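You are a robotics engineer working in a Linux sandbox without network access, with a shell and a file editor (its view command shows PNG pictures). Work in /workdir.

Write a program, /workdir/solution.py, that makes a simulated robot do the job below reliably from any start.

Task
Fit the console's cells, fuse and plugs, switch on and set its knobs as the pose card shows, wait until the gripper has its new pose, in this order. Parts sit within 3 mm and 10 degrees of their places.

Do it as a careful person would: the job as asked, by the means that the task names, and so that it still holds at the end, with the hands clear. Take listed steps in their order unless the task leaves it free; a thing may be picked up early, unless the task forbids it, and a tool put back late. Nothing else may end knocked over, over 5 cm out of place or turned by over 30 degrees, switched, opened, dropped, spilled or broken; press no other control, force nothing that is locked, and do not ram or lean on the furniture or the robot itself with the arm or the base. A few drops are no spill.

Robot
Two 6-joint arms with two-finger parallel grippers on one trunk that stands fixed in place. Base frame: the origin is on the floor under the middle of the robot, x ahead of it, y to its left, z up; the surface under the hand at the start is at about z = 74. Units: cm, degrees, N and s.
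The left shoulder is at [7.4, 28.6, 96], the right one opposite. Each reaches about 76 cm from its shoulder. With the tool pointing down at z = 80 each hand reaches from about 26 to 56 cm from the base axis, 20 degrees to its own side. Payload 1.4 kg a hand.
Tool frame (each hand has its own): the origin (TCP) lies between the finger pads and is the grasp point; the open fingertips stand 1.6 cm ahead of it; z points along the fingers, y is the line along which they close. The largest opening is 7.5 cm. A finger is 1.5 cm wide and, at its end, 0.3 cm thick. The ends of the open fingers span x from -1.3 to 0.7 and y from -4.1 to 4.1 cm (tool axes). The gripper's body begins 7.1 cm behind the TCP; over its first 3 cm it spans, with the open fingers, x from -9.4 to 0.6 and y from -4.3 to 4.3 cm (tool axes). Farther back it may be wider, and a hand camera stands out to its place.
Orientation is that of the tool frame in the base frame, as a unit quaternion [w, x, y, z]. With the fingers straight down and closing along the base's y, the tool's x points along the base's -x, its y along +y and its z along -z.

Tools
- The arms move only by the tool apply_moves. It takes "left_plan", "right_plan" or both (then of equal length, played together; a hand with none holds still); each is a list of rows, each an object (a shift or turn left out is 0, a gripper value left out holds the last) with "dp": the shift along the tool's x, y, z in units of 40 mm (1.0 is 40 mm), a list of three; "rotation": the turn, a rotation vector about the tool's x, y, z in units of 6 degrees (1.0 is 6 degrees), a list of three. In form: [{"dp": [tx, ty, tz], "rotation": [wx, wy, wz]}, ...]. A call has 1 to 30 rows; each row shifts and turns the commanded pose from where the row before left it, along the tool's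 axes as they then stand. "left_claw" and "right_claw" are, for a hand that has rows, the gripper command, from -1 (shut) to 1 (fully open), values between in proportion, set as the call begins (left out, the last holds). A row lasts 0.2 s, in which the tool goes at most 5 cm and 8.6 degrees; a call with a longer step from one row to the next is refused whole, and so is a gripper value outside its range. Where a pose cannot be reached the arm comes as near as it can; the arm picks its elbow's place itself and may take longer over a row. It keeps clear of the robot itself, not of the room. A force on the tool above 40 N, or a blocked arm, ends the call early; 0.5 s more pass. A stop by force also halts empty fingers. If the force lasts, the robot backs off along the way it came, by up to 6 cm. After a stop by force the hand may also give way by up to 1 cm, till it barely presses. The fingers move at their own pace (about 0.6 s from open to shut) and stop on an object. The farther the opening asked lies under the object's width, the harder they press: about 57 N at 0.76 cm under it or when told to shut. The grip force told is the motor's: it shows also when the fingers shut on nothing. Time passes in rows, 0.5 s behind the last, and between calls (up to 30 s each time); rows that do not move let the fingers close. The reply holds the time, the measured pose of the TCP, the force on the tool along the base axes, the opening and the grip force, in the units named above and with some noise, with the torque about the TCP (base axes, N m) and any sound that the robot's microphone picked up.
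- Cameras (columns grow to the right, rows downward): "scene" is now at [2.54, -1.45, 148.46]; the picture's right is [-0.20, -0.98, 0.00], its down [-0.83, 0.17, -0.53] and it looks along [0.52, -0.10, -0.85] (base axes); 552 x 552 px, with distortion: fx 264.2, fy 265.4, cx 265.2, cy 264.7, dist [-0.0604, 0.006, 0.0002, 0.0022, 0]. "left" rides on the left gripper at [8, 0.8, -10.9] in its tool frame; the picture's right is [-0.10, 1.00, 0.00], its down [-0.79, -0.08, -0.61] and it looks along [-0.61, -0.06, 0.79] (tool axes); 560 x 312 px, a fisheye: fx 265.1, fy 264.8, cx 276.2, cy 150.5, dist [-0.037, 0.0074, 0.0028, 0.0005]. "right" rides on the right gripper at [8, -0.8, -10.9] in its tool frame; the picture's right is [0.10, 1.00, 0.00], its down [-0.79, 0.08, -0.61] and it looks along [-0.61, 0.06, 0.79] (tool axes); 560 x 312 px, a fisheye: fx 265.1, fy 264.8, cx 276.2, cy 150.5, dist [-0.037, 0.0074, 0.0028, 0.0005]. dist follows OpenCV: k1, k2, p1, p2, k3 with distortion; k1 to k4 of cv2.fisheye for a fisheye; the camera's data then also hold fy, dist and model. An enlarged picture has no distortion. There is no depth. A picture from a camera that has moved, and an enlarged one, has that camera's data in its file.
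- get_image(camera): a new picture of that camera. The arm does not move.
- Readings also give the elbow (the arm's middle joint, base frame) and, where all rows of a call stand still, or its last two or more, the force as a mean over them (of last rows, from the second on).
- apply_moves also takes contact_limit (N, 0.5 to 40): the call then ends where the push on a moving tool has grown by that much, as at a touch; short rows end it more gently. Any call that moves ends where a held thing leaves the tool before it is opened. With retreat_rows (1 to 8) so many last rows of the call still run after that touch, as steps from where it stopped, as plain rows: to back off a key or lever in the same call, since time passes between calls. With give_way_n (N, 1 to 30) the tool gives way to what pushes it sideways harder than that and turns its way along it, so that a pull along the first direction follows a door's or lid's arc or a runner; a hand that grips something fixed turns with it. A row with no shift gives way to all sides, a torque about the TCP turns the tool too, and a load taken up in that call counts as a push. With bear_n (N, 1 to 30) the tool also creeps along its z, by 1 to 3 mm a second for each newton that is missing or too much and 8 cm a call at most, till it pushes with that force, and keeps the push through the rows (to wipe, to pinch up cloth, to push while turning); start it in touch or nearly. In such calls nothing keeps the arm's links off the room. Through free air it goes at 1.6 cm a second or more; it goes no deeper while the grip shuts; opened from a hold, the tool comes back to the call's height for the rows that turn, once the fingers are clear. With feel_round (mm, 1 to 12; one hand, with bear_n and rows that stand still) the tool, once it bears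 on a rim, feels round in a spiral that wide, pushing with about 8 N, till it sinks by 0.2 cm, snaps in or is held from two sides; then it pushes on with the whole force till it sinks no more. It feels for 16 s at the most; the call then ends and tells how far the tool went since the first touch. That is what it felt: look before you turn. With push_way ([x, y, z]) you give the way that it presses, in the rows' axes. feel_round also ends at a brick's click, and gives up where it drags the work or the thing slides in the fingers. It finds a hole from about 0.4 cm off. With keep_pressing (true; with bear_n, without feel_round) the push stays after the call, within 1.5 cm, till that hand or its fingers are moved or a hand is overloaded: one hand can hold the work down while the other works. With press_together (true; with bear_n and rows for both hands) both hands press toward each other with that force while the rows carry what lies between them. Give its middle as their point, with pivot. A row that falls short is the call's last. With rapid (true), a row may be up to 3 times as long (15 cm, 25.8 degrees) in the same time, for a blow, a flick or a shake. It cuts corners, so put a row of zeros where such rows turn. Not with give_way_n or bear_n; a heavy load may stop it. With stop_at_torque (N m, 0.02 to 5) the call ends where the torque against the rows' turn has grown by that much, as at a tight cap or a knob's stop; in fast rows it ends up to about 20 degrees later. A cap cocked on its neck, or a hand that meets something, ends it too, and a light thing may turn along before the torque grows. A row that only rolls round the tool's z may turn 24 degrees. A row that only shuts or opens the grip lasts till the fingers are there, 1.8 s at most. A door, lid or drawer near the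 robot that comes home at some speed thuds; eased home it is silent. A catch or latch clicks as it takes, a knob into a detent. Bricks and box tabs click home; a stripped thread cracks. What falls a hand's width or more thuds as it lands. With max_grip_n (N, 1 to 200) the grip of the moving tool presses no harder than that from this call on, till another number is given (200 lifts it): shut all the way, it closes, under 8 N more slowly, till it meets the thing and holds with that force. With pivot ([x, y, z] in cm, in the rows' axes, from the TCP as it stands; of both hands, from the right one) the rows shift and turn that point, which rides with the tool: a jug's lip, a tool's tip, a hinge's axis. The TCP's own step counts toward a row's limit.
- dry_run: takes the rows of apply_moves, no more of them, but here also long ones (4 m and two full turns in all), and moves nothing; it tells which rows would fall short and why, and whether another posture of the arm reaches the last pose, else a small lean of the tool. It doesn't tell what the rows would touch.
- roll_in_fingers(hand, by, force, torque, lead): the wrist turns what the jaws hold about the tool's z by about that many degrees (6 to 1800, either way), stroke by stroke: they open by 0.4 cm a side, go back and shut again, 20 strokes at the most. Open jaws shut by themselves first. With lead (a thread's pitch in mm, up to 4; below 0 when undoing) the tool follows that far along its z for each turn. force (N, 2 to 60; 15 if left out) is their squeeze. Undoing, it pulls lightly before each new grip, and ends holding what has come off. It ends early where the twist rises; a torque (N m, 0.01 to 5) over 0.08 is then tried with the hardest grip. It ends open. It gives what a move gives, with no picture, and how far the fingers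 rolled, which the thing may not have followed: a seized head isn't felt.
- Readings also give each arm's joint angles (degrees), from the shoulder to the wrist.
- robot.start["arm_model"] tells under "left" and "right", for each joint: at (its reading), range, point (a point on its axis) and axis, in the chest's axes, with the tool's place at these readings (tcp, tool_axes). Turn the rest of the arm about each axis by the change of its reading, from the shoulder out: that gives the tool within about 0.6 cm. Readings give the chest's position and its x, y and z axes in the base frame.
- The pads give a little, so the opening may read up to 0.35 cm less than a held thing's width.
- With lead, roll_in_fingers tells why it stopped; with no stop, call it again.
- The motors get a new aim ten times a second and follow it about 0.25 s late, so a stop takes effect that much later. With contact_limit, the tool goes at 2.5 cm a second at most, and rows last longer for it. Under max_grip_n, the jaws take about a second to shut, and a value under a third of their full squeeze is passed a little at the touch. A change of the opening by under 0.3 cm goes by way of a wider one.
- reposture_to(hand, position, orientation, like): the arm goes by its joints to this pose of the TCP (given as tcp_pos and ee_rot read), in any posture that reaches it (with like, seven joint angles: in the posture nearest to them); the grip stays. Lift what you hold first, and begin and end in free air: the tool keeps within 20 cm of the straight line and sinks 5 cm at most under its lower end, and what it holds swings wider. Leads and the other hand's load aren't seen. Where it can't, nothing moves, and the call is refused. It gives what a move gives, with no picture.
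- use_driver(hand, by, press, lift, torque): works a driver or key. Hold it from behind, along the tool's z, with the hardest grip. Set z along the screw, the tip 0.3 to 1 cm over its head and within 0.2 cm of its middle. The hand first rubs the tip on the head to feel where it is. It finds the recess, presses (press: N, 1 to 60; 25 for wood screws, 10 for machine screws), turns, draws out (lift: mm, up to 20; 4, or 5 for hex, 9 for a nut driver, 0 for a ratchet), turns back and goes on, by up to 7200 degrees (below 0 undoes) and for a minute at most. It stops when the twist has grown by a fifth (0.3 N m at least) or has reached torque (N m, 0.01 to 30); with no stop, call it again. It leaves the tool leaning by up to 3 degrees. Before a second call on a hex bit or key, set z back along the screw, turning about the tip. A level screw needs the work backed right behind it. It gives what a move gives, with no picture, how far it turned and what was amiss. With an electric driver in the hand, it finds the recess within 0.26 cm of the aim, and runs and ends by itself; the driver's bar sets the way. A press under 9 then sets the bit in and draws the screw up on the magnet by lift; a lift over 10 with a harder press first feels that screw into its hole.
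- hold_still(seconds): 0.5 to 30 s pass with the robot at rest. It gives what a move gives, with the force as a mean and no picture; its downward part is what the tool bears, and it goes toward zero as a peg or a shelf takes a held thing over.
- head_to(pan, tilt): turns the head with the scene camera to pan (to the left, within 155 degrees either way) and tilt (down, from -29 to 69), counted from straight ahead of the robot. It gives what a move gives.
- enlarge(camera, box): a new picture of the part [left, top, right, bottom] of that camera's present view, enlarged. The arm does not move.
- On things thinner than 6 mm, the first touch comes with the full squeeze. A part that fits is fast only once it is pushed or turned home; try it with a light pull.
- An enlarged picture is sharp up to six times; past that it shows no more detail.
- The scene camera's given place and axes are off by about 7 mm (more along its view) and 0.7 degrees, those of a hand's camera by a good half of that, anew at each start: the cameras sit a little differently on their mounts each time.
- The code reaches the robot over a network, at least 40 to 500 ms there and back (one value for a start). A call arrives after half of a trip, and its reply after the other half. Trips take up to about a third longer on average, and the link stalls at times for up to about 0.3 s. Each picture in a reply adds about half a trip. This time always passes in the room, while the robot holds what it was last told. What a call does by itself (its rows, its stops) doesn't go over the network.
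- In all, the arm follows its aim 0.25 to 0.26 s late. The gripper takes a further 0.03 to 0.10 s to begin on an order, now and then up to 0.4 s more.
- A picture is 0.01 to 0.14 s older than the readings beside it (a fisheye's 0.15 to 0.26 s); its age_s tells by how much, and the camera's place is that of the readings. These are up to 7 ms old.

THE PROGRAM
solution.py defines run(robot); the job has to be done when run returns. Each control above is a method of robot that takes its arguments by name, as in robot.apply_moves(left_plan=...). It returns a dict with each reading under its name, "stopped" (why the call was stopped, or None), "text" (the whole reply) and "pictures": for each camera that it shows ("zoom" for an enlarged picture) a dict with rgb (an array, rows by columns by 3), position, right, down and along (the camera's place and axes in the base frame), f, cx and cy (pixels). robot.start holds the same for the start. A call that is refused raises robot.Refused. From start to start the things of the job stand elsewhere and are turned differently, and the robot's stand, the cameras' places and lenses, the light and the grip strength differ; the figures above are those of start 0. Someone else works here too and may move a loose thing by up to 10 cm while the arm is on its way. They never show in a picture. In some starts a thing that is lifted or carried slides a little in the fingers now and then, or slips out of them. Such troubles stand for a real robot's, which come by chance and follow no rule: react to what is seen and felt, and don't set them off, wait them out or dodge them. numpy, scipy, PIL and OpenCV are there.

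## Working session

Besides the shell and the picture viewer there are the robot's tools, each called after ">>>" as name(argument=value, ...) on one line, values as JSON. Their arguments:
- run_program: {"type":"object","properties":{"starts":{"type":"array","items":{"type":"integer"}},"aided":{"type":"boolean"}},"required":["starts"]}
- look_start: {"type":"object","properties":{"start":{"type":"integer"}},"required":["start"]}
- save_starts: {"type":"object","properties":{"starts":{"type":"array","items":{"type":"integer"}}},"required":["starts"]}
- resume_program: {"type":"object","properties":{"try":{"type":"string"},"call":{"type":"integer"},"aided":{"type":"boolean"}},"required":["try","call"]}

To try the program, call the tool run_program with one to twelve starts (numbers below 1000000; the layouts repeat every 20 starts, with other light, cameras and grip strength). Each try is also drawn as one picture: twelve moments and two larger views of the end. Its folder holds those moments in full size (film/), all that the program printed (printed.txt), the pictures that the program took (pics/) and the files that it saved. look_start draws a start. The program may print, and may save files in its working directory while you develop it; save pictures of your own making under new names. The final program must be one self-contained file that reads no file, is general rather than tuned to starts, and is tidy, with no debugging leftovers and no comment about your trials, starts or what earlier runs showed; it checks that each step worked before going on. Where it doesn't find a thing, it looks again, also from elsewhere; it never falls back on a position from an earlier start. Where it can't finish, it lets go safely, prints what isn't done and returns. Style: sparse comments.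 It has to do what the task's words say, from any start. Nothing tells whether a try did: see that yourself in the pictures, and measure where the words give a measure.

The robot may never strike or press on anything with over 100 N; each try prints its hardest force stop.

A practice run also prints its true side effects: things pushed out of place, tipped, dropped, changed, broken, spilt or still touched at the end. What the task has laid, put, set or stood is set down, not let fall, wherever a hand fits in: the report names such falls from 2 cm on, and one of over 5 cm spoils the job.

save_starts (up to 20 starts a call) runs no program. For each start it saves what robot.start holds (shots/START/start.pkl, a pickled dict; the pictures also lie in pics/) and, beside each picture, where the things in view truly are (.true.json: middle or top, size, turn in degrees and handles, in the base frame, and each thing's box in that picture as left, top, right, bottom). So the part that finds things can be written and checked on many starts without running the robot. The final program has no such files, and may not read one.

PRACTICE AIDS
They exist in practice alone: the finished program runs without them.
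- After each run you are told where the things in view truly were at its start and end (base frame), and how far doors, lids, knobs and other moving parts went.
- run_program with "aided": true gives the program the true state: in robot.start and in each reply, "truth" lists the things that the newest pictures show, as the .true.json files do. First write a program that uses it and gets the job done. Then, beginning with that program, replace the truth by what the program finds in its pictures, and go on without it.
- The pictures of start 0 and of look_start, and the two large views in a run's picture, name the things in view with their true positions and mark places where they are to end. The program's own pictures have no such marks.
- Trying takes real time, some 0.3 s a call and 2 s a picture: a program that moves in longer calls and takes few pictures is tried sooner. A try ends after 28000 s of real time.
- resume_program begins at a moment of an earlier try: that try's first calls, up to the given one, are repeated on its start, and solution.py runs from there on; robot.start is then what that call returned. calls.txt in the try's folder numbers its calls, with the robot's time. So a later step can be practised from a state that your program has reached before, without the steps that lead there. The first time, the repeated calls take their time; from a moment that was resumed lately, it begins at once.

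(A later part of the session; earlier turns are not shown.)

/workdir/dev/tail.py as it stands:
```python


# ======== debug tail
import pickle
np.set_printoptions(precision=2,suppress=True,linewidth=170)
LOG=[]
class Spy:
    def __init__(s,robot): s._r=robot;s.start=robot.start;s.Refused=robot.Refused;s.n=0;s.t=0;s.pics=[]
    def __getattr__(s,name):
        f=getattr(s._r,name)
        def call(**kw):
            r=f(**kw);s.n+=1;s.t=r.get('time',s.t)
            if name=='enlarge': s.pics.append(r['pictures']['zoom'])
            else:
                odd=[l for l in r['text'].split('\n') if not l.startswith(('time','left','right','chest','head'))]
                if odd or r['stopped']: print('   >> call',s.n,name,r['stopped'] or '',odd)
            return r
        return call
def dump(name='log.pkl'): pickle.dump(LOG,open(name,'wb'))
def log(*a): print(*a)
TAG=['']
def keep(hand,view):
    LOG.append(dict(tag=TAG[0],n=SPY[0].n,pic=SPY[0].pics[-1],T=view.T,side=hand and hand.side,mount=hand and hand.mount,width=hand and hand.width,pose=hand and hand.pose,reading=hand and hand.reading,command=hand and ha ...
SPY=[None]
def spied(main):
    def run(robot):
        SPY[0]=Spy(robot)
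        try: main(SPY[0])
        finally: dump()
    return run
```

```bash
cd /workdir && ls -la . src dev runs && cat dev/build.sh
```

```text
.:
total 80
drwxr-xr-x  9 agent agent  4096 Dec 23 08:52 .
drwxr-xr-x 22 root  root   4096 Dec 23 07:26 ..
drwxr-xr-x  2 agent agent  4096 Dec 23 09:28 __pycache__
drwxr-xr-x  2 agent agent  4096 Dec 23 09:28 dev
drwxr-xr-x  2 agent agent  4096 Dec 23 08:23 pics
drwxr-xr-x 14 agent agent  4096 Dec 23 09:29 runs
drwxr-xr-x 22 agent agent  4096 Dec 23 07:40 shots
-rw-r--r--  1 agent agent 38594 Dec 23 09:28 solution.py
drwxr-xr-x  2 agent agent  4096 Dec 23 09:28 src
drwxr-xr-x  3 agent agent  4096 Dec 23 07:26 start0

dev:
total 88
drwxr-xr-x 2 agent agent 4096 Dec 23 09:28 .
drwxr-xr-x 9 agent agent 4096 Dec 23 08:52 ..
-rw-r--r-- 1 agent agent 5792 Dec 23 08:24 Ts0.pkl
-rw-r--r-- 1 agent agent 8870 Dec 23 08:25 Ts1.pkl
-rw-r--r-- 1 agent agent 1792 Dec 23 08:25 ba.py
-rwxr-xr-x 1 agent agent  156 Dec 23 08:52 build.sh
-rw-r--r-- 1 agent agent 1612 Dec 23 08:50 dbg.py
-rw-r--r-- 1 agent agent 1521 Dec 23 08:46 fitk.py
-rw-r--r-- 1 agent agent 2050 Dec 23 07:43 kin.py
-rw-r--r-- 1 agent agent 3498 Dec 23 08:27 lib0.py
-rw-r--r-- 1 agent agent 2879 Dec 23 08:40 meas.py
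-rw-r--r-- 1 agent agent  891 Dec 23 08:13 mont.py
-rw-r--r-- 1 agent agent 2238 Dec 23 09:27 t.py
-rw-r--r-- 1 agent agent 1197 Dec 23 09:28 tail.py
-rw-r--r-- 1 agent agent 8199 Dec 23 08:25 vis.py
-rw-r--r-- 1 agent agent 2595 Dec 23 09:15 x1.py
-rw-r--r-- 1 agent agent 2131 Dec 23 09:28 x2.py

runs:
total 56
drwxr-xr-x 14 agent agent 4096 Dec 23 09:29 .
drwxr-xr-x  9 agent agent 4096 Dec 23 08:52 ..
drwxr-xr-x  3 agent agent 4096 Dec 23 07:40 002_start1
drwxr-xr-x  4 agent agent 4096 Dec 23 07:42 003_start0
drwxr-xr-x  4 agent agent 4096 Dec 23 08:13 004_start0
drwxr-xr-x  4 agent agent 4096 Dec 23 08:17 005_start0
drwxr-xr-x  4 agent agent 4096 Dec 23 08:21 006_start0
drwxr-xr-x  4 agent agent 4096 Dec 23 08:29 007_start1
drwxr-xr-x  4 agent agent 4096 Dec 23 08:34 008_start1
drwxr-xr-x  4 agent agent 4096 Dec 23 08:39 009_start2
drwxr-xr-x  4 agent agent 4096 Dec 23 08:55 010_start3
drwxr-xr-x  4 agent agent 4096 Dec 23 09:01 011_start4
drwxr-xr-x  4 agent agent 4096 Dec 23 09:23 012_start5
drwxr-xr-x  4 agent agent 4096 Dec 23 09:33 013_start6

src:
total 52
drwxr-xr-x 2 agent agent  4096 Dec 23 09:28 .
drwxr-xr-x 9 agent agent  4096 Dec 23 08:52 ..
-rw-r--r-- 1 agent agent  4366 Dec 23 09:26 a_base.py
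-rw-r--r-- 1 agent agent 11675 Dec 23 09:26 b_view.py
-rw-r--r-- 1 agent agent  5389 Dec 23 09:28 c_parts.py
-rw-r--r-- 1 agent agent 11499 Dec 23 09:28 d_hand.py
-rw-r--r-- 1 agent agent  2337 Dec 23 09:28 e_job.py
#!/bin/sh
cd /workdir; cat src/[a-y]_*.py > solution.py
if [ -n "$1" ]; then cat dev/tail.py dev/$1.py >> solution.py; fi
python3 -m py_compile solution.py
```

```bash
cd /workdir && cat src/a_base.py src/b_view.py
```

```text
"""Fit the servo console's cells, fuse and plugs, switch it on and set its knobs as the pose card shows.

Places are kept in the console's frame: x to its right, y away from its front, z up from its face plate (cm).
"""
import cv2
import numpy as np
from numpy.linalg import inv, norm
from scipy.spatial.transform import Rotation

# ---------------------------------------------------------------- geometry

UP = np.array([0., 0., 1.])


def rot(v):
    return Rotation.from_rotvec(v).as_matrix()


def rotvec(T):
    return Rotation.from_matrix(T[:3, :3]).as_rotvec()


def frame(R=np.eye(3), p=(0, 0, 0)):
    T = np.eye(4)
    T[:3, :3], T[:3, 3] = R, p
    return T


def twist(x):
    return frame(rot(x[3:]), x[:3])


def shift(x=0, y=0, z=0):
    return frame(p=(x, y, z))


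def turn(axis, degrees):
    return frame(rot(np.eye(3)['xyz'.index(axis)] * np.radians(degrees)))


def apply(T, points):
    return np.asarray(points) @ T[:3, :3].T + T[:3, 3]


def heading(v):
    return np.degrees(np.arctan2(v[1], v[0]))


def wrap(degrees):
    return (degrees + 180) % 360 - 180


def gap(A, B):
    """The shift and turn that take pose A to pose B, along the axes they are given in."""
    return np.r_[B[:3, 3] - A[:3, 3], rotvec(B @ inv(A))]


def moved(T, step):
    return frame(rot(step[3:]) @ T[:3, :3], T[:3, 3] + step[:3])


def spread(cm, degrees):
    return np.diag(np.r_[np.ones(3) * cm, np.ones(3) * np.radians(degrees)] ** 2)


def block(centre, size):
    corners = [[x, y, z] for x in (-.5, .5) for y in (-.5, .5) for z in (-.5, .5)]
    return np.array(centre) + np.array(corners) * size


def ring(centre, radius, count=24):
    a = np.linspace(0, 2 * np.pi, count, endpoint=False)
    return np.array(centre) + radius * np.c_[np.cos(a), np.sin(a), 0 * a]


def rod(x0, x1, radius):
    return np.r_[ring((0, 0, x0), radius), ring((0, 0, x1), radius)][:, ::-1]


# ---------------------------------------------------------------- what the things look like

COLOURS = ('red', 'yellow', 'green', 'blue')
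HUE = dict(red=0, orange=17, amber=27, yellow=46, green=137, blue=218)
PAINT = dict(red=(.85, .22, .22), yellow=(1, .8, .2), green=(.22, .68, .33), blue=(.2, .42, .9), dark=(.25, .29, .34))

PLATE = (14.505, 7.205)
MAT_Z = -3.4
KNOBS = {c: (-11.2 + 6 * i, -3.4) for i, c in enumerate(COLOURS)}
KNOB_RADIUS, KNOB_TOP = 1.27, 2.1
DIAL_ZERO, DIAL_STEP = 225, 27
SOCKETS = {c: (-12.2 + 3.4 * i, 4.6) for i, c in enumerate(COLOURS)}
BAYS = ((4.2, 5.4), (4.2, 2.1), (11, 5.4), (11, 2.1))
HOLDER = (-11.8, .8)
SWITCH = (12.2, -3.6)

SOLIDS = ([(c, np.r_[ring((*p, 0), KNOB_RADIUS), ring((*p, KNOB_TOP), KNOB_RADIUS)]) for c, p in KNOBS.items()]
          + [('dark', block((*p, .45), (1.88, 1.36, .9))) for p in SOCKETS.values()]
          + [('dark', block((*p, .7), (5.9, 2.1, 1.4))) for p in BAYS]
          + [('orange', block((*HOLDER, .33), (2.08, .76, .65))), ('red', block((*SWITCH, .4), (1.8, 2.6, .8)))])

# One finger in the tool's axes, y counted outward from its pad.
FINGERTIP = np.array([(.65, .01, 1.6), (.65, .29, 1.6), (-.45, .01, 1.6), (.69, .54, 0), (-1.88, .01, 0)])
FINGER = np.r_[FINGERTIP, [(1.1, 0, -5.5), (1.1, 2.6, -5.5), (-6, 0, -4), (-6, 2.6, -4)]]
PALM = block((-4.4, 0, -9), (10, 11.5, 4.4))
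TIP = 1.6


def printed_edges():
    """Points on the edges of the plate's print, their normals toward the white, and the paint behind them."""
    edges = []

    def rectangle(centre, half, counts, paint, side=1):
        for axis in (0, 1):
            for sign in (-1, 1):
                out, along = sign * np.eye(3)[axis], np.eye(3)[1 - axis]
                for k in np.linspace(-1, 1, counts[1 - axis]) * (half[1 - axis] - .2):
                    edges.append((centre + out * half[axis] + along * k, side * out, PAINT[paint]))

    rectangle((0, 0, -.017), PLATE, (60, 30), 'dark', -1)
    rectangle((*SWITCH, .03), (1.1, 1.5), (6, 8), 'dark')
    for c in COLOURS:
        rectangle((*SOCKETS[c], 0), (1.4, 1.2), (8, 8), c)
        for a in np.radians([DIAL_ZERO - DIAL_STEP * (k + d) for k in range(10) for d in (1 / 3, 2 / 3)]):
            out = np.array([np.cos(a), np.sin(a), 0])
            edges += [((*KNOBS[c], 0) + r * out, s * out, PAINT[c]) for r, s in ((1.803, 1), (1.597, -1))]
    return [np.array(column) for column in zip(*edges)]


PRINT = printed_edges()


class Trouble(Exception):
    pass


# ---------------------------------------------------------------- pictures

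def fill(image, points, value):
    cv2.fillConvexPoly(image, cv2.convexHull(np.round(np.clip(points, -5000, 5000) * 8).astype('i4')), value, shift=3)


def ramp(x, low, high):
    return np.clip((x - low) / (high - low), 0, 1)


def classes(rgb):
    """How much each pixel (white is about 1) belongs to each colour."""
    hue, sat, val = cv2.split(cv2.cvtColor(rgb.astype('f4'), cv2.COLOR_RGB2HSV))
    vivid = ramp(sat, .35, .5) * ramp(val, .1, .16)
    found = {c: ramp(np.abs(wrap(hue - a)) / (22 if a > 90 else 10), 1.5, .5) * vivid for c, a in HUE.items()}
    found['white'] = ramp(sat, .3, .2) * ramp(val, .35, .6)
    found['dark'] = ramp(val, .45, .3) * ramp(sat, .55, .45)
    return found


def darkness(rgb):
    return -2 * np.log(rgb.min(-1) + .04)


class View:
    """An enlarged picture. Its pose T takes the console's frame to the camera's."""

    def __init__(self, picture):
        self.rgb = cv2.GaussianBlur(picture['rgb'].astype('f4'), (0, 0), .7)
        self.rgb /= np.percentile(self.rgb.min(2), 97) + 1
        self.f, self.centre = picture['f'], np.array([picture['cx'], picture['cy']]) - .5
        axes = np.c_[picture['right'], picture['down'], picture['along']]
        self.told = frame(Rotation.from_matrix(axes).as_matrix(), picture['position'])
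        self.size = np.array(self.rgb.shape[1::-1])
        self.hidden = np.zeros(self.rgb.shape[:2], 'u1')
        self.T = None

    def project(self, T, points):
        p = apply(T, points)
        return p[..., :2] / np.maximum(p[..., 2:], .5) * self.f + self.centre

    def sample(self, pixels, image=None):
        x, y = np.moveaxis(pixels.astype('f4'), -1, 0)
        return cv2.remap(self.rgb if image is None else image, x, y, cv2.INTER_LINEAR, borderMode=cv2.BORDER_REPLICATE)

    def cover(self, T, solids, margin=2):
        mask = np.zeros_like(self.hidden)
        for solid in solids:
            if apply(T, solid)[:, 2].min() > 1:
                fill(mask, self.project(T, solid), 1)
        return cv2.dilate(mask, np.ones((2 * margin + 1,) * 2, 'u1'))

    def shows(self, pixels, mask=0):
        grid = np.atleast_3d(pixels.T).T
        free = self.sample(grid, self.hidden | mask).reshape(pixels.shape[:-1]) == 0
        return free & (pixels > 3).all(-1) & (pixels < self.size - 4).all(-1)

    def from_above(self, T, half, step):
        """The plane z = 0 of frame T as a map (columns along x, rows along y), and where it is in view."""
        x, y = np.meshgrid(*[np.arange(-round(h / step), round(h / step) + 1) * step for h in half])
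        pixels = self.project(T, np.dstack([x, y, 0 * x]))
        blur = step * self.f / max(T[2, 3], 5) / 2.5
        return self.sample(pixels, cv2.GaussianBlur(self.rgb, (0, 0), blur)), self.shows(pixels)

    def balance(self):
        """Take the plate for white."""
        rgb, seen = self.from_above(self.T, PLATE, .25)
        rgb = rgb[seen & (rgb.min(2) > .7 * rgb.max(2))]
        if len(rgb) > 200:
            self.rgb /= np.median(rgb[rgb.sum(1) >= np.percentile(rgb.sum(1), 70)], 0)


class Fit:
    """Refines x in the pose A @ twist(x) @ B, from the prior (x, cov), on the edges that find() gives."""

    def __init__(self, view, find, A, B, cov, reaches, x=np.zeros(6), start=None):
        prior, mean = inv(cov), x
        x = mean if start is None else start
        for reach in reaches:
            points, normals, seen, self.tried = find(view, A @ twist(x) @ B, reach)
            for cut in (reach, reach / 2, max(reach / 4, .7)):
                middle = apply(twist(x) @ B, points)
                p = apply(A, middle)
                miss = ((seen - view.project(A, middle)) * normals).sum(1)
                d = np.c_[normals, -(normals * p[:, :2]).sum(1) / p[:, 2]] * (view.f / p[:, 2:]) @ A[:3, :3]
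                J = np.c_[d, np.cross(middle - x[:3], d)]
                weight = 2 / (1 + (miss / cut) ** 2) ** 2
                self.cov = inv(prior + J.T @ (J * weight[:, None]))
                x = x + self.cov @ (J.T @ (weight * miss) - prior @ (x - mean))
        self.x, self.T = x, A @ twist(x) @ B
        self.hits = int((np.abs(miss) < 1.2).sum())
        self.share = self.hits / max(self.tried, 1)


def steepest(score, slope, steps):
    """Where each row of slope peaks near the best of score."""
    rows = np.arange(len(score))
    j = np.clip(score.argmax(1), 3, score.shape[1] - 4)
    best = score[rows, j]
    j = j + np.array([slope[rows, j + d] for d in range(-2, 3)]).argmax(0) - 2
    left, mid, right = (slope[rows, j + d] for d in (-1, 0, 1))
    return steps[j] + .5 * np.clip(.5 * (left - right) / np.minimum(left - 2 * mid + right, -1e-6), -1, 1), best


NO_EDGES = np.zeros((0, 3)), np.zeros((0, 2)), np.zeros((0, 2)), 0


def print_edges(view, T, reach):
    points, outward, paint = PRINT
    at = view.project(T, points)
    normals = (view.project(T, points + .01 * np.cross(outward, UP)) - at)[:, ::-1] * (1, -1)
    normals /= norm(normals, axis=1, keepdims=True) + 1e-9
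    scale = ((view.project(T, points + .01 * outward) - at) * normals).sum(1) * 100
    normals *= np.sign(scale)[:, None]
    ok = view.shows(at, view.cover(T, [s for _, s in SOLIDS])) & (apply(T, points)[:, 2] > 2) & (np.abs(scale) > 7)
    if not ok.any():
        return NO_EDGES
    points, normals, at, paint = points[ok], normals[ok], at[ok], paint[ok, None]
    steps = np.arange(-reach - 3, reach + 3.1, .5)
    line = view.sample(at[:, None] + steps[:, None] * normals[:, None]) + .03
    white = line[:, 8:]
    got, want = np.log(line[:, :-8] / white), np.log(paint)
    alike = (got * want).sum(2) / (norm(got, axis=2) * norm(want, axis=2) + 1e-6)
    neutral = np.exp(-(np.log(white.max(2) / white.min(2)) / .5) ** 2)
    slope = ((line[:, 6:-2] - line[:, 2:-6]) * (1 - paint)).sum(2) / ((1 - paint) ** 2).sum(2)
    slope /= white.mean(2).max(1, keepdims=True)
    offset, score = steepest(slope * ramp(alike, .8, .92) * neutral, slope, steps[4:-4])
    ok = score > .12
    return points[ok], normals[ok], (at + offset[:, None] * normals)[ok], len(ok)


def outline(solids, member, keep=None):
    """An edge finder for the outlines of convex solids whose pixels member() knows."""
    def find(view, T, reach):
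        points, normals = [], []
        for solid in solids:
            at = view.project(T, solid)
            hull = cv2.convexHull(at.astype('f4'), returnPoints=False)[:, 0]
            hull = np.r_[hull, hull[0]]
            sides = np.diff(at[hull], axis=0)
            run = np.r_[0, np.cumsum(norm(sides, axis=1))]
            marks = np.arange(1, run[-1], max(2, run[-1] / 120))
            side = np.searchsorted(run, marks) - 1
            points.append(np.array([np.interp(marks, run, c) for c in solid[hull].T]).T)
            normals.append(sides[side, ::-1] * (1, -1) / np.diff(run)[side, None])
        points, normals = np.concatenate(points), np.concatenate(normals)
        at = view.project(T, points)
        ok = view.shows(at) & (True if keep is None else keep(points))
        if not ok.any():
            return NO_EDGES
        points, normals, at = points[ok], normals[ok], at[ok]
        span = 4 + int(view.f / 400)
        steps = np.arange(-2 * reach - span - 2, 2 * reach + span + 2.1) / 2
        line = view.sample(at[:, None] + steps[:, None] * normals[:, None])
        inside, outside = line[:, :-2 * span], line[:, 2 * span:]
        slope = norm(line[:, span + 2:2 - span] - line[:, span - 2:-2 - span], axis=2)
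        drop = np.clip(member(inside) - member(outside), 0, 1)
        offset, score = steepest(slope * drop ** 2 / (inside + outside + .05).mean(2), slope, steps[span:-span])
        ok = score > .04
        return points[ok], normals[ok], (at + offset[:, None] * normals)[ok], len(ok)
    return find


def draw_console(project, shape, names, T):
    """A label picture of the console as T and project() show it."""
    labels = np.full(shape, -1, 'f4')
    flat = [('white', block((x, 0, 0), (1, 2 * PLATE[1], 0))) for x in np.linspace(-14, 14, 30)]
    flat += [(c, block((*p, 0), (2.8, 2.4, 0))) for c, p in SOCKETS.items()]
    for colour, solid in flat + sorted(SOLIDS, key=lambda s: -norm(apply(T, s[1]).mean(0))):
        if apply(T, solid)[:, 2].min() > 1:
            fill(labels, project(solid), names.index(colour))
    return [(labels == i).astype('f4') for i in range(len(names))]


def evidence(rgb, seen):
    found = classes(rgb)
    del found['amber']
    layers = np.array([m * seen * dict(white=.3, dark=.15).get(c, 1) for c, m in found.items()], 'f4')
    return list(found), 1.5 * layers - .5 * layers[:-1].sum(0)


def match_console(view, T):
    """Where the console lies when T may be some degrees off, as an edge finder of matched points."""
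    k = 7
    pad = int(.16 * view.f / k)
    small = [cv2.resize(i.astype('f4'), tuple(view.size // k), interpolation=cv2.INTER_AREA) for i in (view.rgb, 1 - view.hidden)]
    names, layers = evidence(*small)
    size = view.size // k + 2 * pad
    model = draw_console(lambda p: (view.project(T, p) + .5) / k - .5 + pad, size[::-1], names, T)
    best = -np.inf, None, None
    for angle in (-6, -3, 0, 3, 6):
        for scale in (.86, .93, 1, 1.07, 1.15):
            warp = cv2.getRotationMatrix2D(tuple(size / 2), angle, scale)
            score = sum(cv2.matchTemplate(cv2.warpAffine(m, warp, tuple(size)), seen, cv2.TM_CCORR)
                        for m, seen in zip(model, layers)) / scale ** .5
            _, top, _, corner = cv2.minMaxLoc(score)
            if top > best[0]:
                best = top, warp, corner
    _, warp, corner = best
    points = np.array([(x, y, .5) for x in range(-14, 15, 2) for y in range(-7, 8, 2)])
    at = view.project(T, points)
    ok = (at > -20).all(1) & (at < view.size + 20).all(1) & (apply(T, points)[:, 2] > 2)
    seen = (((at[ok] + .5) / k - .5 + pad) @ warp[:, :2].T + warp[:, 2] - corner + .5) * k - .5
    edges = np.r_[points[ok], points[ok]], np.repeat(np.eye(2), ok.sum(), 0) / 20, np.r_[seen, seen], 1
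    return lambda *_: edges


def track_console(view, A, B, cov, x=np.zeros(6)):
    """The fit of the console's print in a view, or None."""
    reaches = 14, 10, 6, 4, 2, 2
    fit = Fit(view, print_edges, A, B, cov, reaches, x)
    if fit.share < .85:
        cov = cov + spread(.5, 2)
        rough = Fit(view, match_console(view, A @ twist(x) @ B), A, B, cov, (20, 20), x)
        other = Fit(view, print_edges, A, B, cov, reaches, x, rough.x)
        fit = other if other.hits > 1.1 * fit.hits else fit
    return fit if fit.hits >= 25 and fit.share > .65 else None


def search_console(view, height):
    """Likely poses of the console in the base frame, best first, from a wide view of the table."""
    step, middle, half = .5, np.array([45, 0, height]), (45, 65)
    names, layers = evidence(*view.from_above(inv(view.told) @ frame(p=middle), half, step))
    found = []
    for angle in range(0, 360, 5):
        R = turn('z', angle)
        model = draw_console(lambda p: apply(R, p)[:, :2] / step + 33, (67, 67), names, shift(z=99) @ turn('x', 180))
        score = sum(cv2.matchTemplate(seen, m, cv2.TM_CCORR) for m, seen in zip(model, layers))
        for _ in range(2):
            _, top, _, corner = cv2.minMaxLoc(score)
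            found.append((top, frame(R[:3, :3], middle + [*(np.add(corner, 33) * step - half), 0])))
            cv2.circle(score, corner, 24, -1e6, -1)
    poses = []
    for _, T in sorted(found, key=lambda f: -f[0]):
        if all(norm(T[:3, 3] - other[:3, 3]) > 10 for other in poses):
            poses.append(T)
    return poses[:4]
```

```bash
cd /workdir && cat src/c_parts.py src/d_hand.py
```

```text
# ---------------------------------------------------------------- loose parts

def tint(colour):
    """A measure of how much pixels are of one colour, however pale."""
    way = np.cos(np.radians(HUE[colour] - np.array([0, 120, 240]))) / 1.5 ** .5

    def member(rgb):
        grey = rgb.mean(-1, keepdims=True)
        chroma = (rgb - grey) / (grey + .05)
        along = chroma @ way
        return ramp(along - 1.5 * norm(chroma - along[..., None] * way, axis=-1), .03, .3)
    return member


def rounded(centre, size, r):
    return np.concatenate([block(centre, np.array(size) - 2 * r * np.array(cut))
                           for cut in ((0, 1, 1), (1, 0, 1), (1, 1, 0), (.42, .42, .42))])


class Part:
    """A loose part: T is its pose, cov how unsure that is (along its own axes), seat its pose when fitted."""

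    def __init__(self, name, colour, T):
        self.name, self.colour, self.T, self.seat = name, colour, T, None
        self.member = tint(colour)

    def fit(self, view, T, cov, reach=.5):
        """Its outline in a view, near the pose T in the camera's frame."""
        first = max(4, int(reach * view.f / T[2, 3]))
        return Fit(view, outline([self.shape], self.member, self.crisp), T, np.eye(4), cov, (first, first // 2, 3, 2))

    def crisp(self, points):
        return np.ones(len(points), bool)


class Cell(Part):
    """Origin in its middle, x toward its orange end."""
    shape = rod(-2.5, 2.36, .695)
    solids = [shape]
    thickness, rest = 1.4, -2.3

    def __init__(self, T):
        super().__init__('cell', 'orange', T)
        self.member = darkness


class Plug(Part):
    """Origin at the tip of its nose, z up its body, y toward its lead."""
    shape = rounded((0, 0, 1.785), (1.585, 1.19, 2.01), .09)
    solids = [shape, block((0, 0, .4), (1.2, .7, .8)), block((0, 1.1, 2), (.6, 1, .6))]
    thickness, rest = 1.2, -3.3

    def __init__(self, colour, T):
        super().__init__(colour + ' plug', colour, T)


class Fuse(Part):
    """Origin at the tips of its blades, x along it."""
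    shape = rounded((0, 0, 1.225), (1.9, .46, 1.34), .05)
    solids = [shape, block((0, 0, .3), (1.4, .1, .6))]
    thickness, rest = 1.9, -3.35

    def __init__(self, T):
        super().__init__('fuse', 'amber', T)


class TableMap:
    """The table round the console from above, at one height."""
    STEP, HALF = .2, (36, 24)

    def __init__(self, view, z):
        rgb, seen = view.from_above(view.T @ shift(z=z), self.HALF, self.STEP)
        self.z, self.layers = z, {c: m * seen for c, m in classes(rgb).items()}

    def place(self, pixel, angle=0):
        return shift(*(np.array(pixel) * self.STEP - self.HALF), self.z) @ turn('z', angle)

    def blobs(self, colour, least, most):
        """The middles of patches of a colour whose area lies between least and most (cm2)."""
        mask = cv2.morphologyEx((self.layers[colour] > .5).astype('u1'), cv2.MORPH_OPEN, np.ones((3, 3), 'u1'))
        _, _, stats, middles = cv2.connectedComponentsWithStats(mask)
        return [self.place(m) for m, area in zip(middles[1:], stats[1:, 4] * self.STEP ** 2) if least < area < most]

    def cells(self):
        """Poses at which an orange end and a dark body lie in a row, best first."""
        size, best, angles = 41, 0, 0
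        for angle in range(0, 360, 10):
            def patch(x0, x1, width):
                image = np.zeros((size, size), 'f4')
                fill(image, apply(turn('z', angle), block(((x0 + x1) / 2, 0, 0), (x1 - x0, width, 0)))[:, :2] / self.STEP + size // 2, 1)
                return image

            def share(layer, kernel):
                return cv2.filter2D(layer.astype('f4'), -1, kernel / kernel.sum())

            orange, dark = self.layers['orange'], self.layers['dark']
            around = share(np.maximum(orange, dark), patch(-3.3, 3.3, 2.8) - patch(-2.8, 2.8, 1.8))
            score = np.minimum(share(orange, patch(1, 2.3, 1)), share(dark, patch(-2.3, .6, 1)) + .2) - around / 2
            angles, best = np.where(score > best, angle, angles), np.maximum(score, best)
        found = []
        while best.max() > .4:
            pixel = cv2.minMaxLoc(best)[3]
            found.append(self.place(pixel, angles[pixel[::-1]]))
            cv2.circle(best, pixel, 10, 0, -1)
        return found


def on_console(T, margin=1):
    return (np.abs(T[:2, 3]) < np.add(PLATE, margin)).all()


LYING = np.diag([.4, .4, .05, .002, .01, .2]) ** 2


def find_parts(view):
    """The loose parts that a view of the table shows beside the console, each with how well its outline fits."""
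    guesses = [Cell(T) for T in TableMap(view, Cell.rest).cells()]
    table = TableMap(view, Plug.rest + 1.8)
    guesses += [Plug(c, T @ shift(z=-1.8)) for c in COLOURS for T in table.blobs(c, 1.5, 6)]
    guesses += [Fuse(T @ shift(z=-1.2)) for T in TableMap(view, Fuse.rest + 1.2).blobs('amber', .8, 3.5)]
    found = []
    for part in guesses:
        if on_console(part.T) or any(isinstance(p, Cell) and norm(gap(p.T, part.T)[:2]) < 2.6 for p, _ in found):
            continue
        turns = (0,) if isinstance(part, Cell) else (0, -45, 45, 90)
        fit = max((part.fit(view, view.T @ part.T @ turn('z', a), LYING) for a in turns), key=lambda f: f.share)
        part.T = inv(view.T) @ fit.T
        if fit.share > .5:
            found.append((part, fit.share))
    return found


# ---------------------------------------------------------------- arms

class Chain:
    """The kinematics of one arm, in the base frame."""

    def __init__(self, model, chest):
        self.joints = np.flatnonzero(norm(model['axis'], axis=1) > .5)
        axes = np.array(model['axis'])[self.joints]
        self.axes = axes / norm(axes, axis=1, keepdims=True)
        self.points = np.array(model['point'])[self.joints] + chest
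        self.zero = np.radians(model['at'])[self.joints]
        self.low, self.high = np.radians(model['range'])[self.joints].T + np.radians([[3], [-3]])
        self.low[2] = np.radians(20)
        self.tool = frame(Rotation.from_matrix(np.transpose(model['tool_axes'])).as_matrix(), model['tcp'] + chest)

    def forward(self, q):
        """The tool's pose and Jacobian."""
        T, axes, points = np.eye(4), [], []
        for axis, point, R in zip(self.axes, self.points, rot(self.axes * (q - self.zero)[:, None])):
            axes.append(T[:3, :3] @ axis)
            points.append(apply(T, point))
            T = T @ frame(R, point - R @ point)
        T = T @ self.tool
        return T, np.c_[np.cross(axes, T[:3, 3] - points), axes].T

    def solve(self, T, q, stiff=20):
        """The joint angles nearest to pose T, and by how much they miss it (a radian counts as stiff cm)."""
        weight = np.repeat([1, stiff], 3)
        results = []
        for q in [q] + [np.radians([20, 50, 60, 60, 90, wrist]) for wrist in (-90, 90)]:
            for _ in range(30):
                at, J = self.forward(q)
                miss, J = gap(at, T) * weight, J * weight[:, None]
                if norm(miss) < 1e-3:
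                    return q, 0
                pull = J.T @ miss
                J = J * ~((q <= self.low) & (pull < 0) | (q >= self.high) & (pull > 0))
                step = np.linalg.solve(J.T @ J + .05 * np.eye(6), J.T @ miss)
                q = np.clip(q + step * min(1, .4 / (np.abs(step).max() + 1e-9)), self.low, self.high)
            results.append((q, norm(miss)))
        return min(results, key=lambda r: round(r[1], 1))


def grip_pose(tip, azimuth, lean=0):
    """The tool's pose with its fingertips at tip, its camera looking toward azimuth, and leaning that way."""
    return shift(*tip) @ turn('z', azimuth) @ turn('y', 180 - lean) @ shift(z=-TIP)


class Hand:
    """One arm. A Kalman filter learns from its camera how far the true pose lies from the reading."""

    VIEW = [156, 0, 396, 240]
    FRICTION = np.radians([.3, .95, .65, .45, .35, .45])
    PLAY = np.radians([.12, 0, 0, 0, .04, .08])
    LEAST = np.radians([.04, 1.2, .1, .1, .35, .5])
    LEAD = .8

    def __init__(self, robot, side):
        self.robot, self.side = robot, side
        self.chain = Chain(robot.start['arm_model'][side], np.array(robot.start['chest position']))
        self.console = np.eye(4)
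        self.q, self.play = self.chain.zero, np.zeros(6)
        self.state, self.cov = np.zeros(33), np.eye(33)
        self.read(robot.start)
        self.command = self.reading
        camera = robot.start['pictures'][side]
        self.mount = inv(View(camera).told) @ self.reading
        self.load = []
        self.state[12:18] = self.PLAY / np.radians(.12)
        self.way, self.before = np.zeros(6), self.q

    def read(self, reply):
        w, *xyz = reply[self.side + '_ee_rot']
        self.reading = frame(Rotation.from_quat([*xyz, w]).as_matrix(), reply[self.side + '_tcp_pos'])
        self.width = reply[self.side + '_grip_width']
        self.reply = reply
        q = np.radians(reply[self.side + '_joint angles'])[self.chain.joints]
        self.play = np.clip(self.play + (q - self.q) / np.radians(.2), -1, 1)
        kept = self.memory(q)
        self.state, self.cov = kept * self.state, np.outer(kept, kept) * self.cov + np.diag(1 - kept ** 2)
        self.q = q

    def memory(self, q):
        """The last six states are local: they fade as the arm moves."""
        return np.r_[np.ones(27), np.full(6, np.exp(-norm(q - self.q) / .5))]

    def causes(self, q, play):
        """The tool's error per unit of each state: joint offsets, sag, gear play, stand, tool, local rest."""
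        T, J = self.chain.forward(q)
        back = T[:3, :3].T
        per_degree = np.r_[back @ J[:3], back @ J[3:]] * np.radians(1)
        return np.c_[per_degree * 2, per_degree * J[2] / 40, per_degree * play * .12, np.r_[back, 0 * back] * .7,
                     spread(.3, .5) ** .5, spread(.15, .3) ** .5]

    @property
    def pose(self):
        return inv(self.console) @ self.reading @ inv(twist(self.causes(self.q, self.play) @ self.state))

    def joints_for(self, pose, stiff=20):
        q = self.q
        for _ in range(2):
            error = self.causes(q, np.zeros(6)) @ (self.memory(q) * self.state)
            q, miss = self.chain.solve(self.console @ pose @ twist(error), q, stiff)
        return q, miss

    def fingers(self, shape=FINGER):
        return [(shape + (0, self.width / 2, 0)) * (1, s, 1) for s in (1, -1)]

    def picture(self, box=VIEW):
        view = View(self.robot.enlarge(camera=self.side, box=box)['pictures']['zoom'])
        view.hidden = view.cover(self.mount, self.fingers() + [PALM], 4)
        return view

    def look(self):
        """A picture, used to correct the pose where it shows enough of the console."""
        view = self.picture()
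        gripper = view.hidden
        view.hidden = gripper | view.cover(self.mount, self.load, 8)
        causes = self.causes(self.q, self.play)
        error, cov = causes @ self.state, causes @ self.cov @ causes.T + spread(.02, .03)
        fit = track_console(view, self.mount, inv(self.reading) @ self.console, cov, error)
        view.hidden, view.fit = gripper, fit
        if fit:
            gain = self.cov @ causes.T @ inv(cov)
            self.state = self.state + gain @ (fit.x - error)
            self.cov = self.cov - gain @ cov @ gain.T + gain @ fit.cov @ gain.T
        view.T = fit.T if fit else self.mount @ inv(self.pose)
        view.balance()
        keep(self, view)  # DBG
        return view

    def send(self, poses, opening=None, **options):
        """Plays commanded poses (base frame, as read); tells why it was stopped, or None."""
        if opening is not None:
            options[self.side + '_claw'] = float(np.clip(opening / 3.75 - 1, -1, 1))
        for first in range(0, len(poses), 30):
            rows, last = [], self.command
            for pose in poses[first:first + 30]:
                step, last = inv(last) @ pose, pose
                rows.append({'dp': (step[:3, 3] / 4).tolist(), 'rotation': (np.degrees(rotvec(step)) / 6).tolist()})
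            self.read(self.robot.apply_moves(**{self.side + '_plan': rows}, **options))
            self.command = self.reading if self.reply['stopped'] else last
            if self.reply['stopped']:
                return self.reply['stopped']

    def joint_path(self, goals):
        q, path = self.chain.solve(self.command, self.q)[0], []
        for goal in goals:
            distance = norm(self.chain.forward(goal)[0][:3, 3] - self.chain.forward(q)[0][:3, 3])
            count = 1 + int(max(distance / 2.5, np.degrees(np.abs(goal - q).max()) / 4))
            path += [self.chain.forward(q + (goal - q) * k / count)[0] for k in range(1, count + 1)]
            q = goal
        return path

    def go(self, *poses, **options):
        """Goes through poses by the joints, aiming past the last by what friction holds back."""
        goals = [self.joints_for(p, 3)[0] for p in poses]
        way = goals[-1] - ([self.q] + goals)[-2]
        goals[-1] = goals[-1] + .8 * np.clip(2 * way, -self.FRICTION, self.FRICTION)
        return self.send(self.joint_path(goals), **options)

    def travel(self, pose, clear=5.5, **options):
        """Goes to a pose with the fingertips at least at the height clear on the way."""
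        def lifted(T):
            return shift(z=max(0, clear - apply(T, (0, 0, TIP))[2])) @ T

        if self.go(lifted(self.pose), lifted(pose), pose, **options):
            raise Trouble('the %s arm was stopped on its way' % self.side)

    def park(self):
        aside = (27, 31, 98) if self.side == 'left' else (31, -42, 98)
        goals = [self.chain.solve(T, self.q, 3)[0] for T in (frame(self.reading[:3, :3], (*self.reading[:2, 3], max(90, self.reading[2, 3]))),
                                                            frame(np.diag([-1, 1, -1]), aside))]
        self.send(self.joint_path(goals))

    def grip(self, opening, **options):
        self.send([self.command] * 2, opening, **options)

    def nudge(self, step, held, rows=2, **options):
        """A small step of the frame held. Joints with little to do stay stuck; the others are led past their friction."""
        q = self.chain.solve(self.reading, self.q)[0]
        R = self.console[:3, :3]
        weight = 1 / np.r_[.05, .05, .08, np.radians([.8, .8, 1])]
        J = self.chain.forward(q)[1]
        J[:3] += np.cross(J[3:].T, self.reading[:3, :3] @ held[:3, 3]).T
        J, want = J * weight[:, None], np.r_[R @ step[:3], R @ step[3:]] * weight
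        free = np.ones(6, bool)
        for _ in range(3):
            change = np.zeros(6)
            change[free] = np.linalg.lstsq(J[:, free], want, rcond=None)[0]
            free &= np.abs(change) > self.LEAST
        way = np.sign(change) * free
        lead = change + way * self.FRICTION * self.LEAD + np.abs(way) * (way - self.play) * self.PLAY
        old = self.chain.solve(self.command, q)[0] - q
        stuck = (way == self.way) & (np.abs(q - self.before) < np.radians(.06))
        lead = np.where(stuck, way * np.maximum(way * lead, way * old + self.FRICTION * .3), lead)
        lead = np.where(free, lead, old * .3)
        self.way, self.before = way, q
        path = [self.chain.forward(q + old + (lead - old) * k / rows)[0] for k in range(1, rows + 1)]
        stopped = self.send(path, **options)
        log('    nudge', np.degrees(change * free), 'lead', np.degrees(lead), 'got', np.degrees(self.chain.solve(self.reading, self.q)[0] - q))  # DBG
        return stopped

    def guide(self, goal, held, within, high=.5):
        """Brings the frame held to goal(view) by sight, staying above it till it is in line."""
        self.way = np.zeros(6)
        for _ in range(14):
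            view = self.look()
            miss = gap(self.pose @ held, goal(view))
            log('  guide', miss[:3], np.degrees(miss[3:]), view.fit and (view.fit.hits, round(view.fit.share, 2)))  # DBG
            off = norm(miss[:2] / within[:2]) + max(0, np.degrees(norm(miss[3:])) - 1.5)
            if off < 1 and abs(miss[2]) < within[2]:
                return view
            if miss[2] < -high - .3 or off > 2.5 and miss[2] < -high / 2:
                miss[2] = min(0, miss[2] + high)
            self.nudge(miss, held, 2 + int(norm(miss[:3]) / .6))
        raise Trouble('the %s hand does not come to its place' % self.side)

    def calibrate(self):
        """Finds where the camera sits from how it sees the open fingertips."""
        self.grip(7.5)
        view = self.picture()
        view.hidden[:] = 0
        find = outline(self.fingers(FINGERTIP), darkness, lambda p: p[:, 2] > .1)
        fit = Fit(view, find, self.mount, np.eye(4), spread(.3, .3), (30, 12, 6, 3, 2))
        log('calibrate', fit.x[:3], np.degrees(fit.x[3:]), fit.share)  # DBG
        if fit.share > .75:
            self.mount = fit.T
        return fit.share > .75
```

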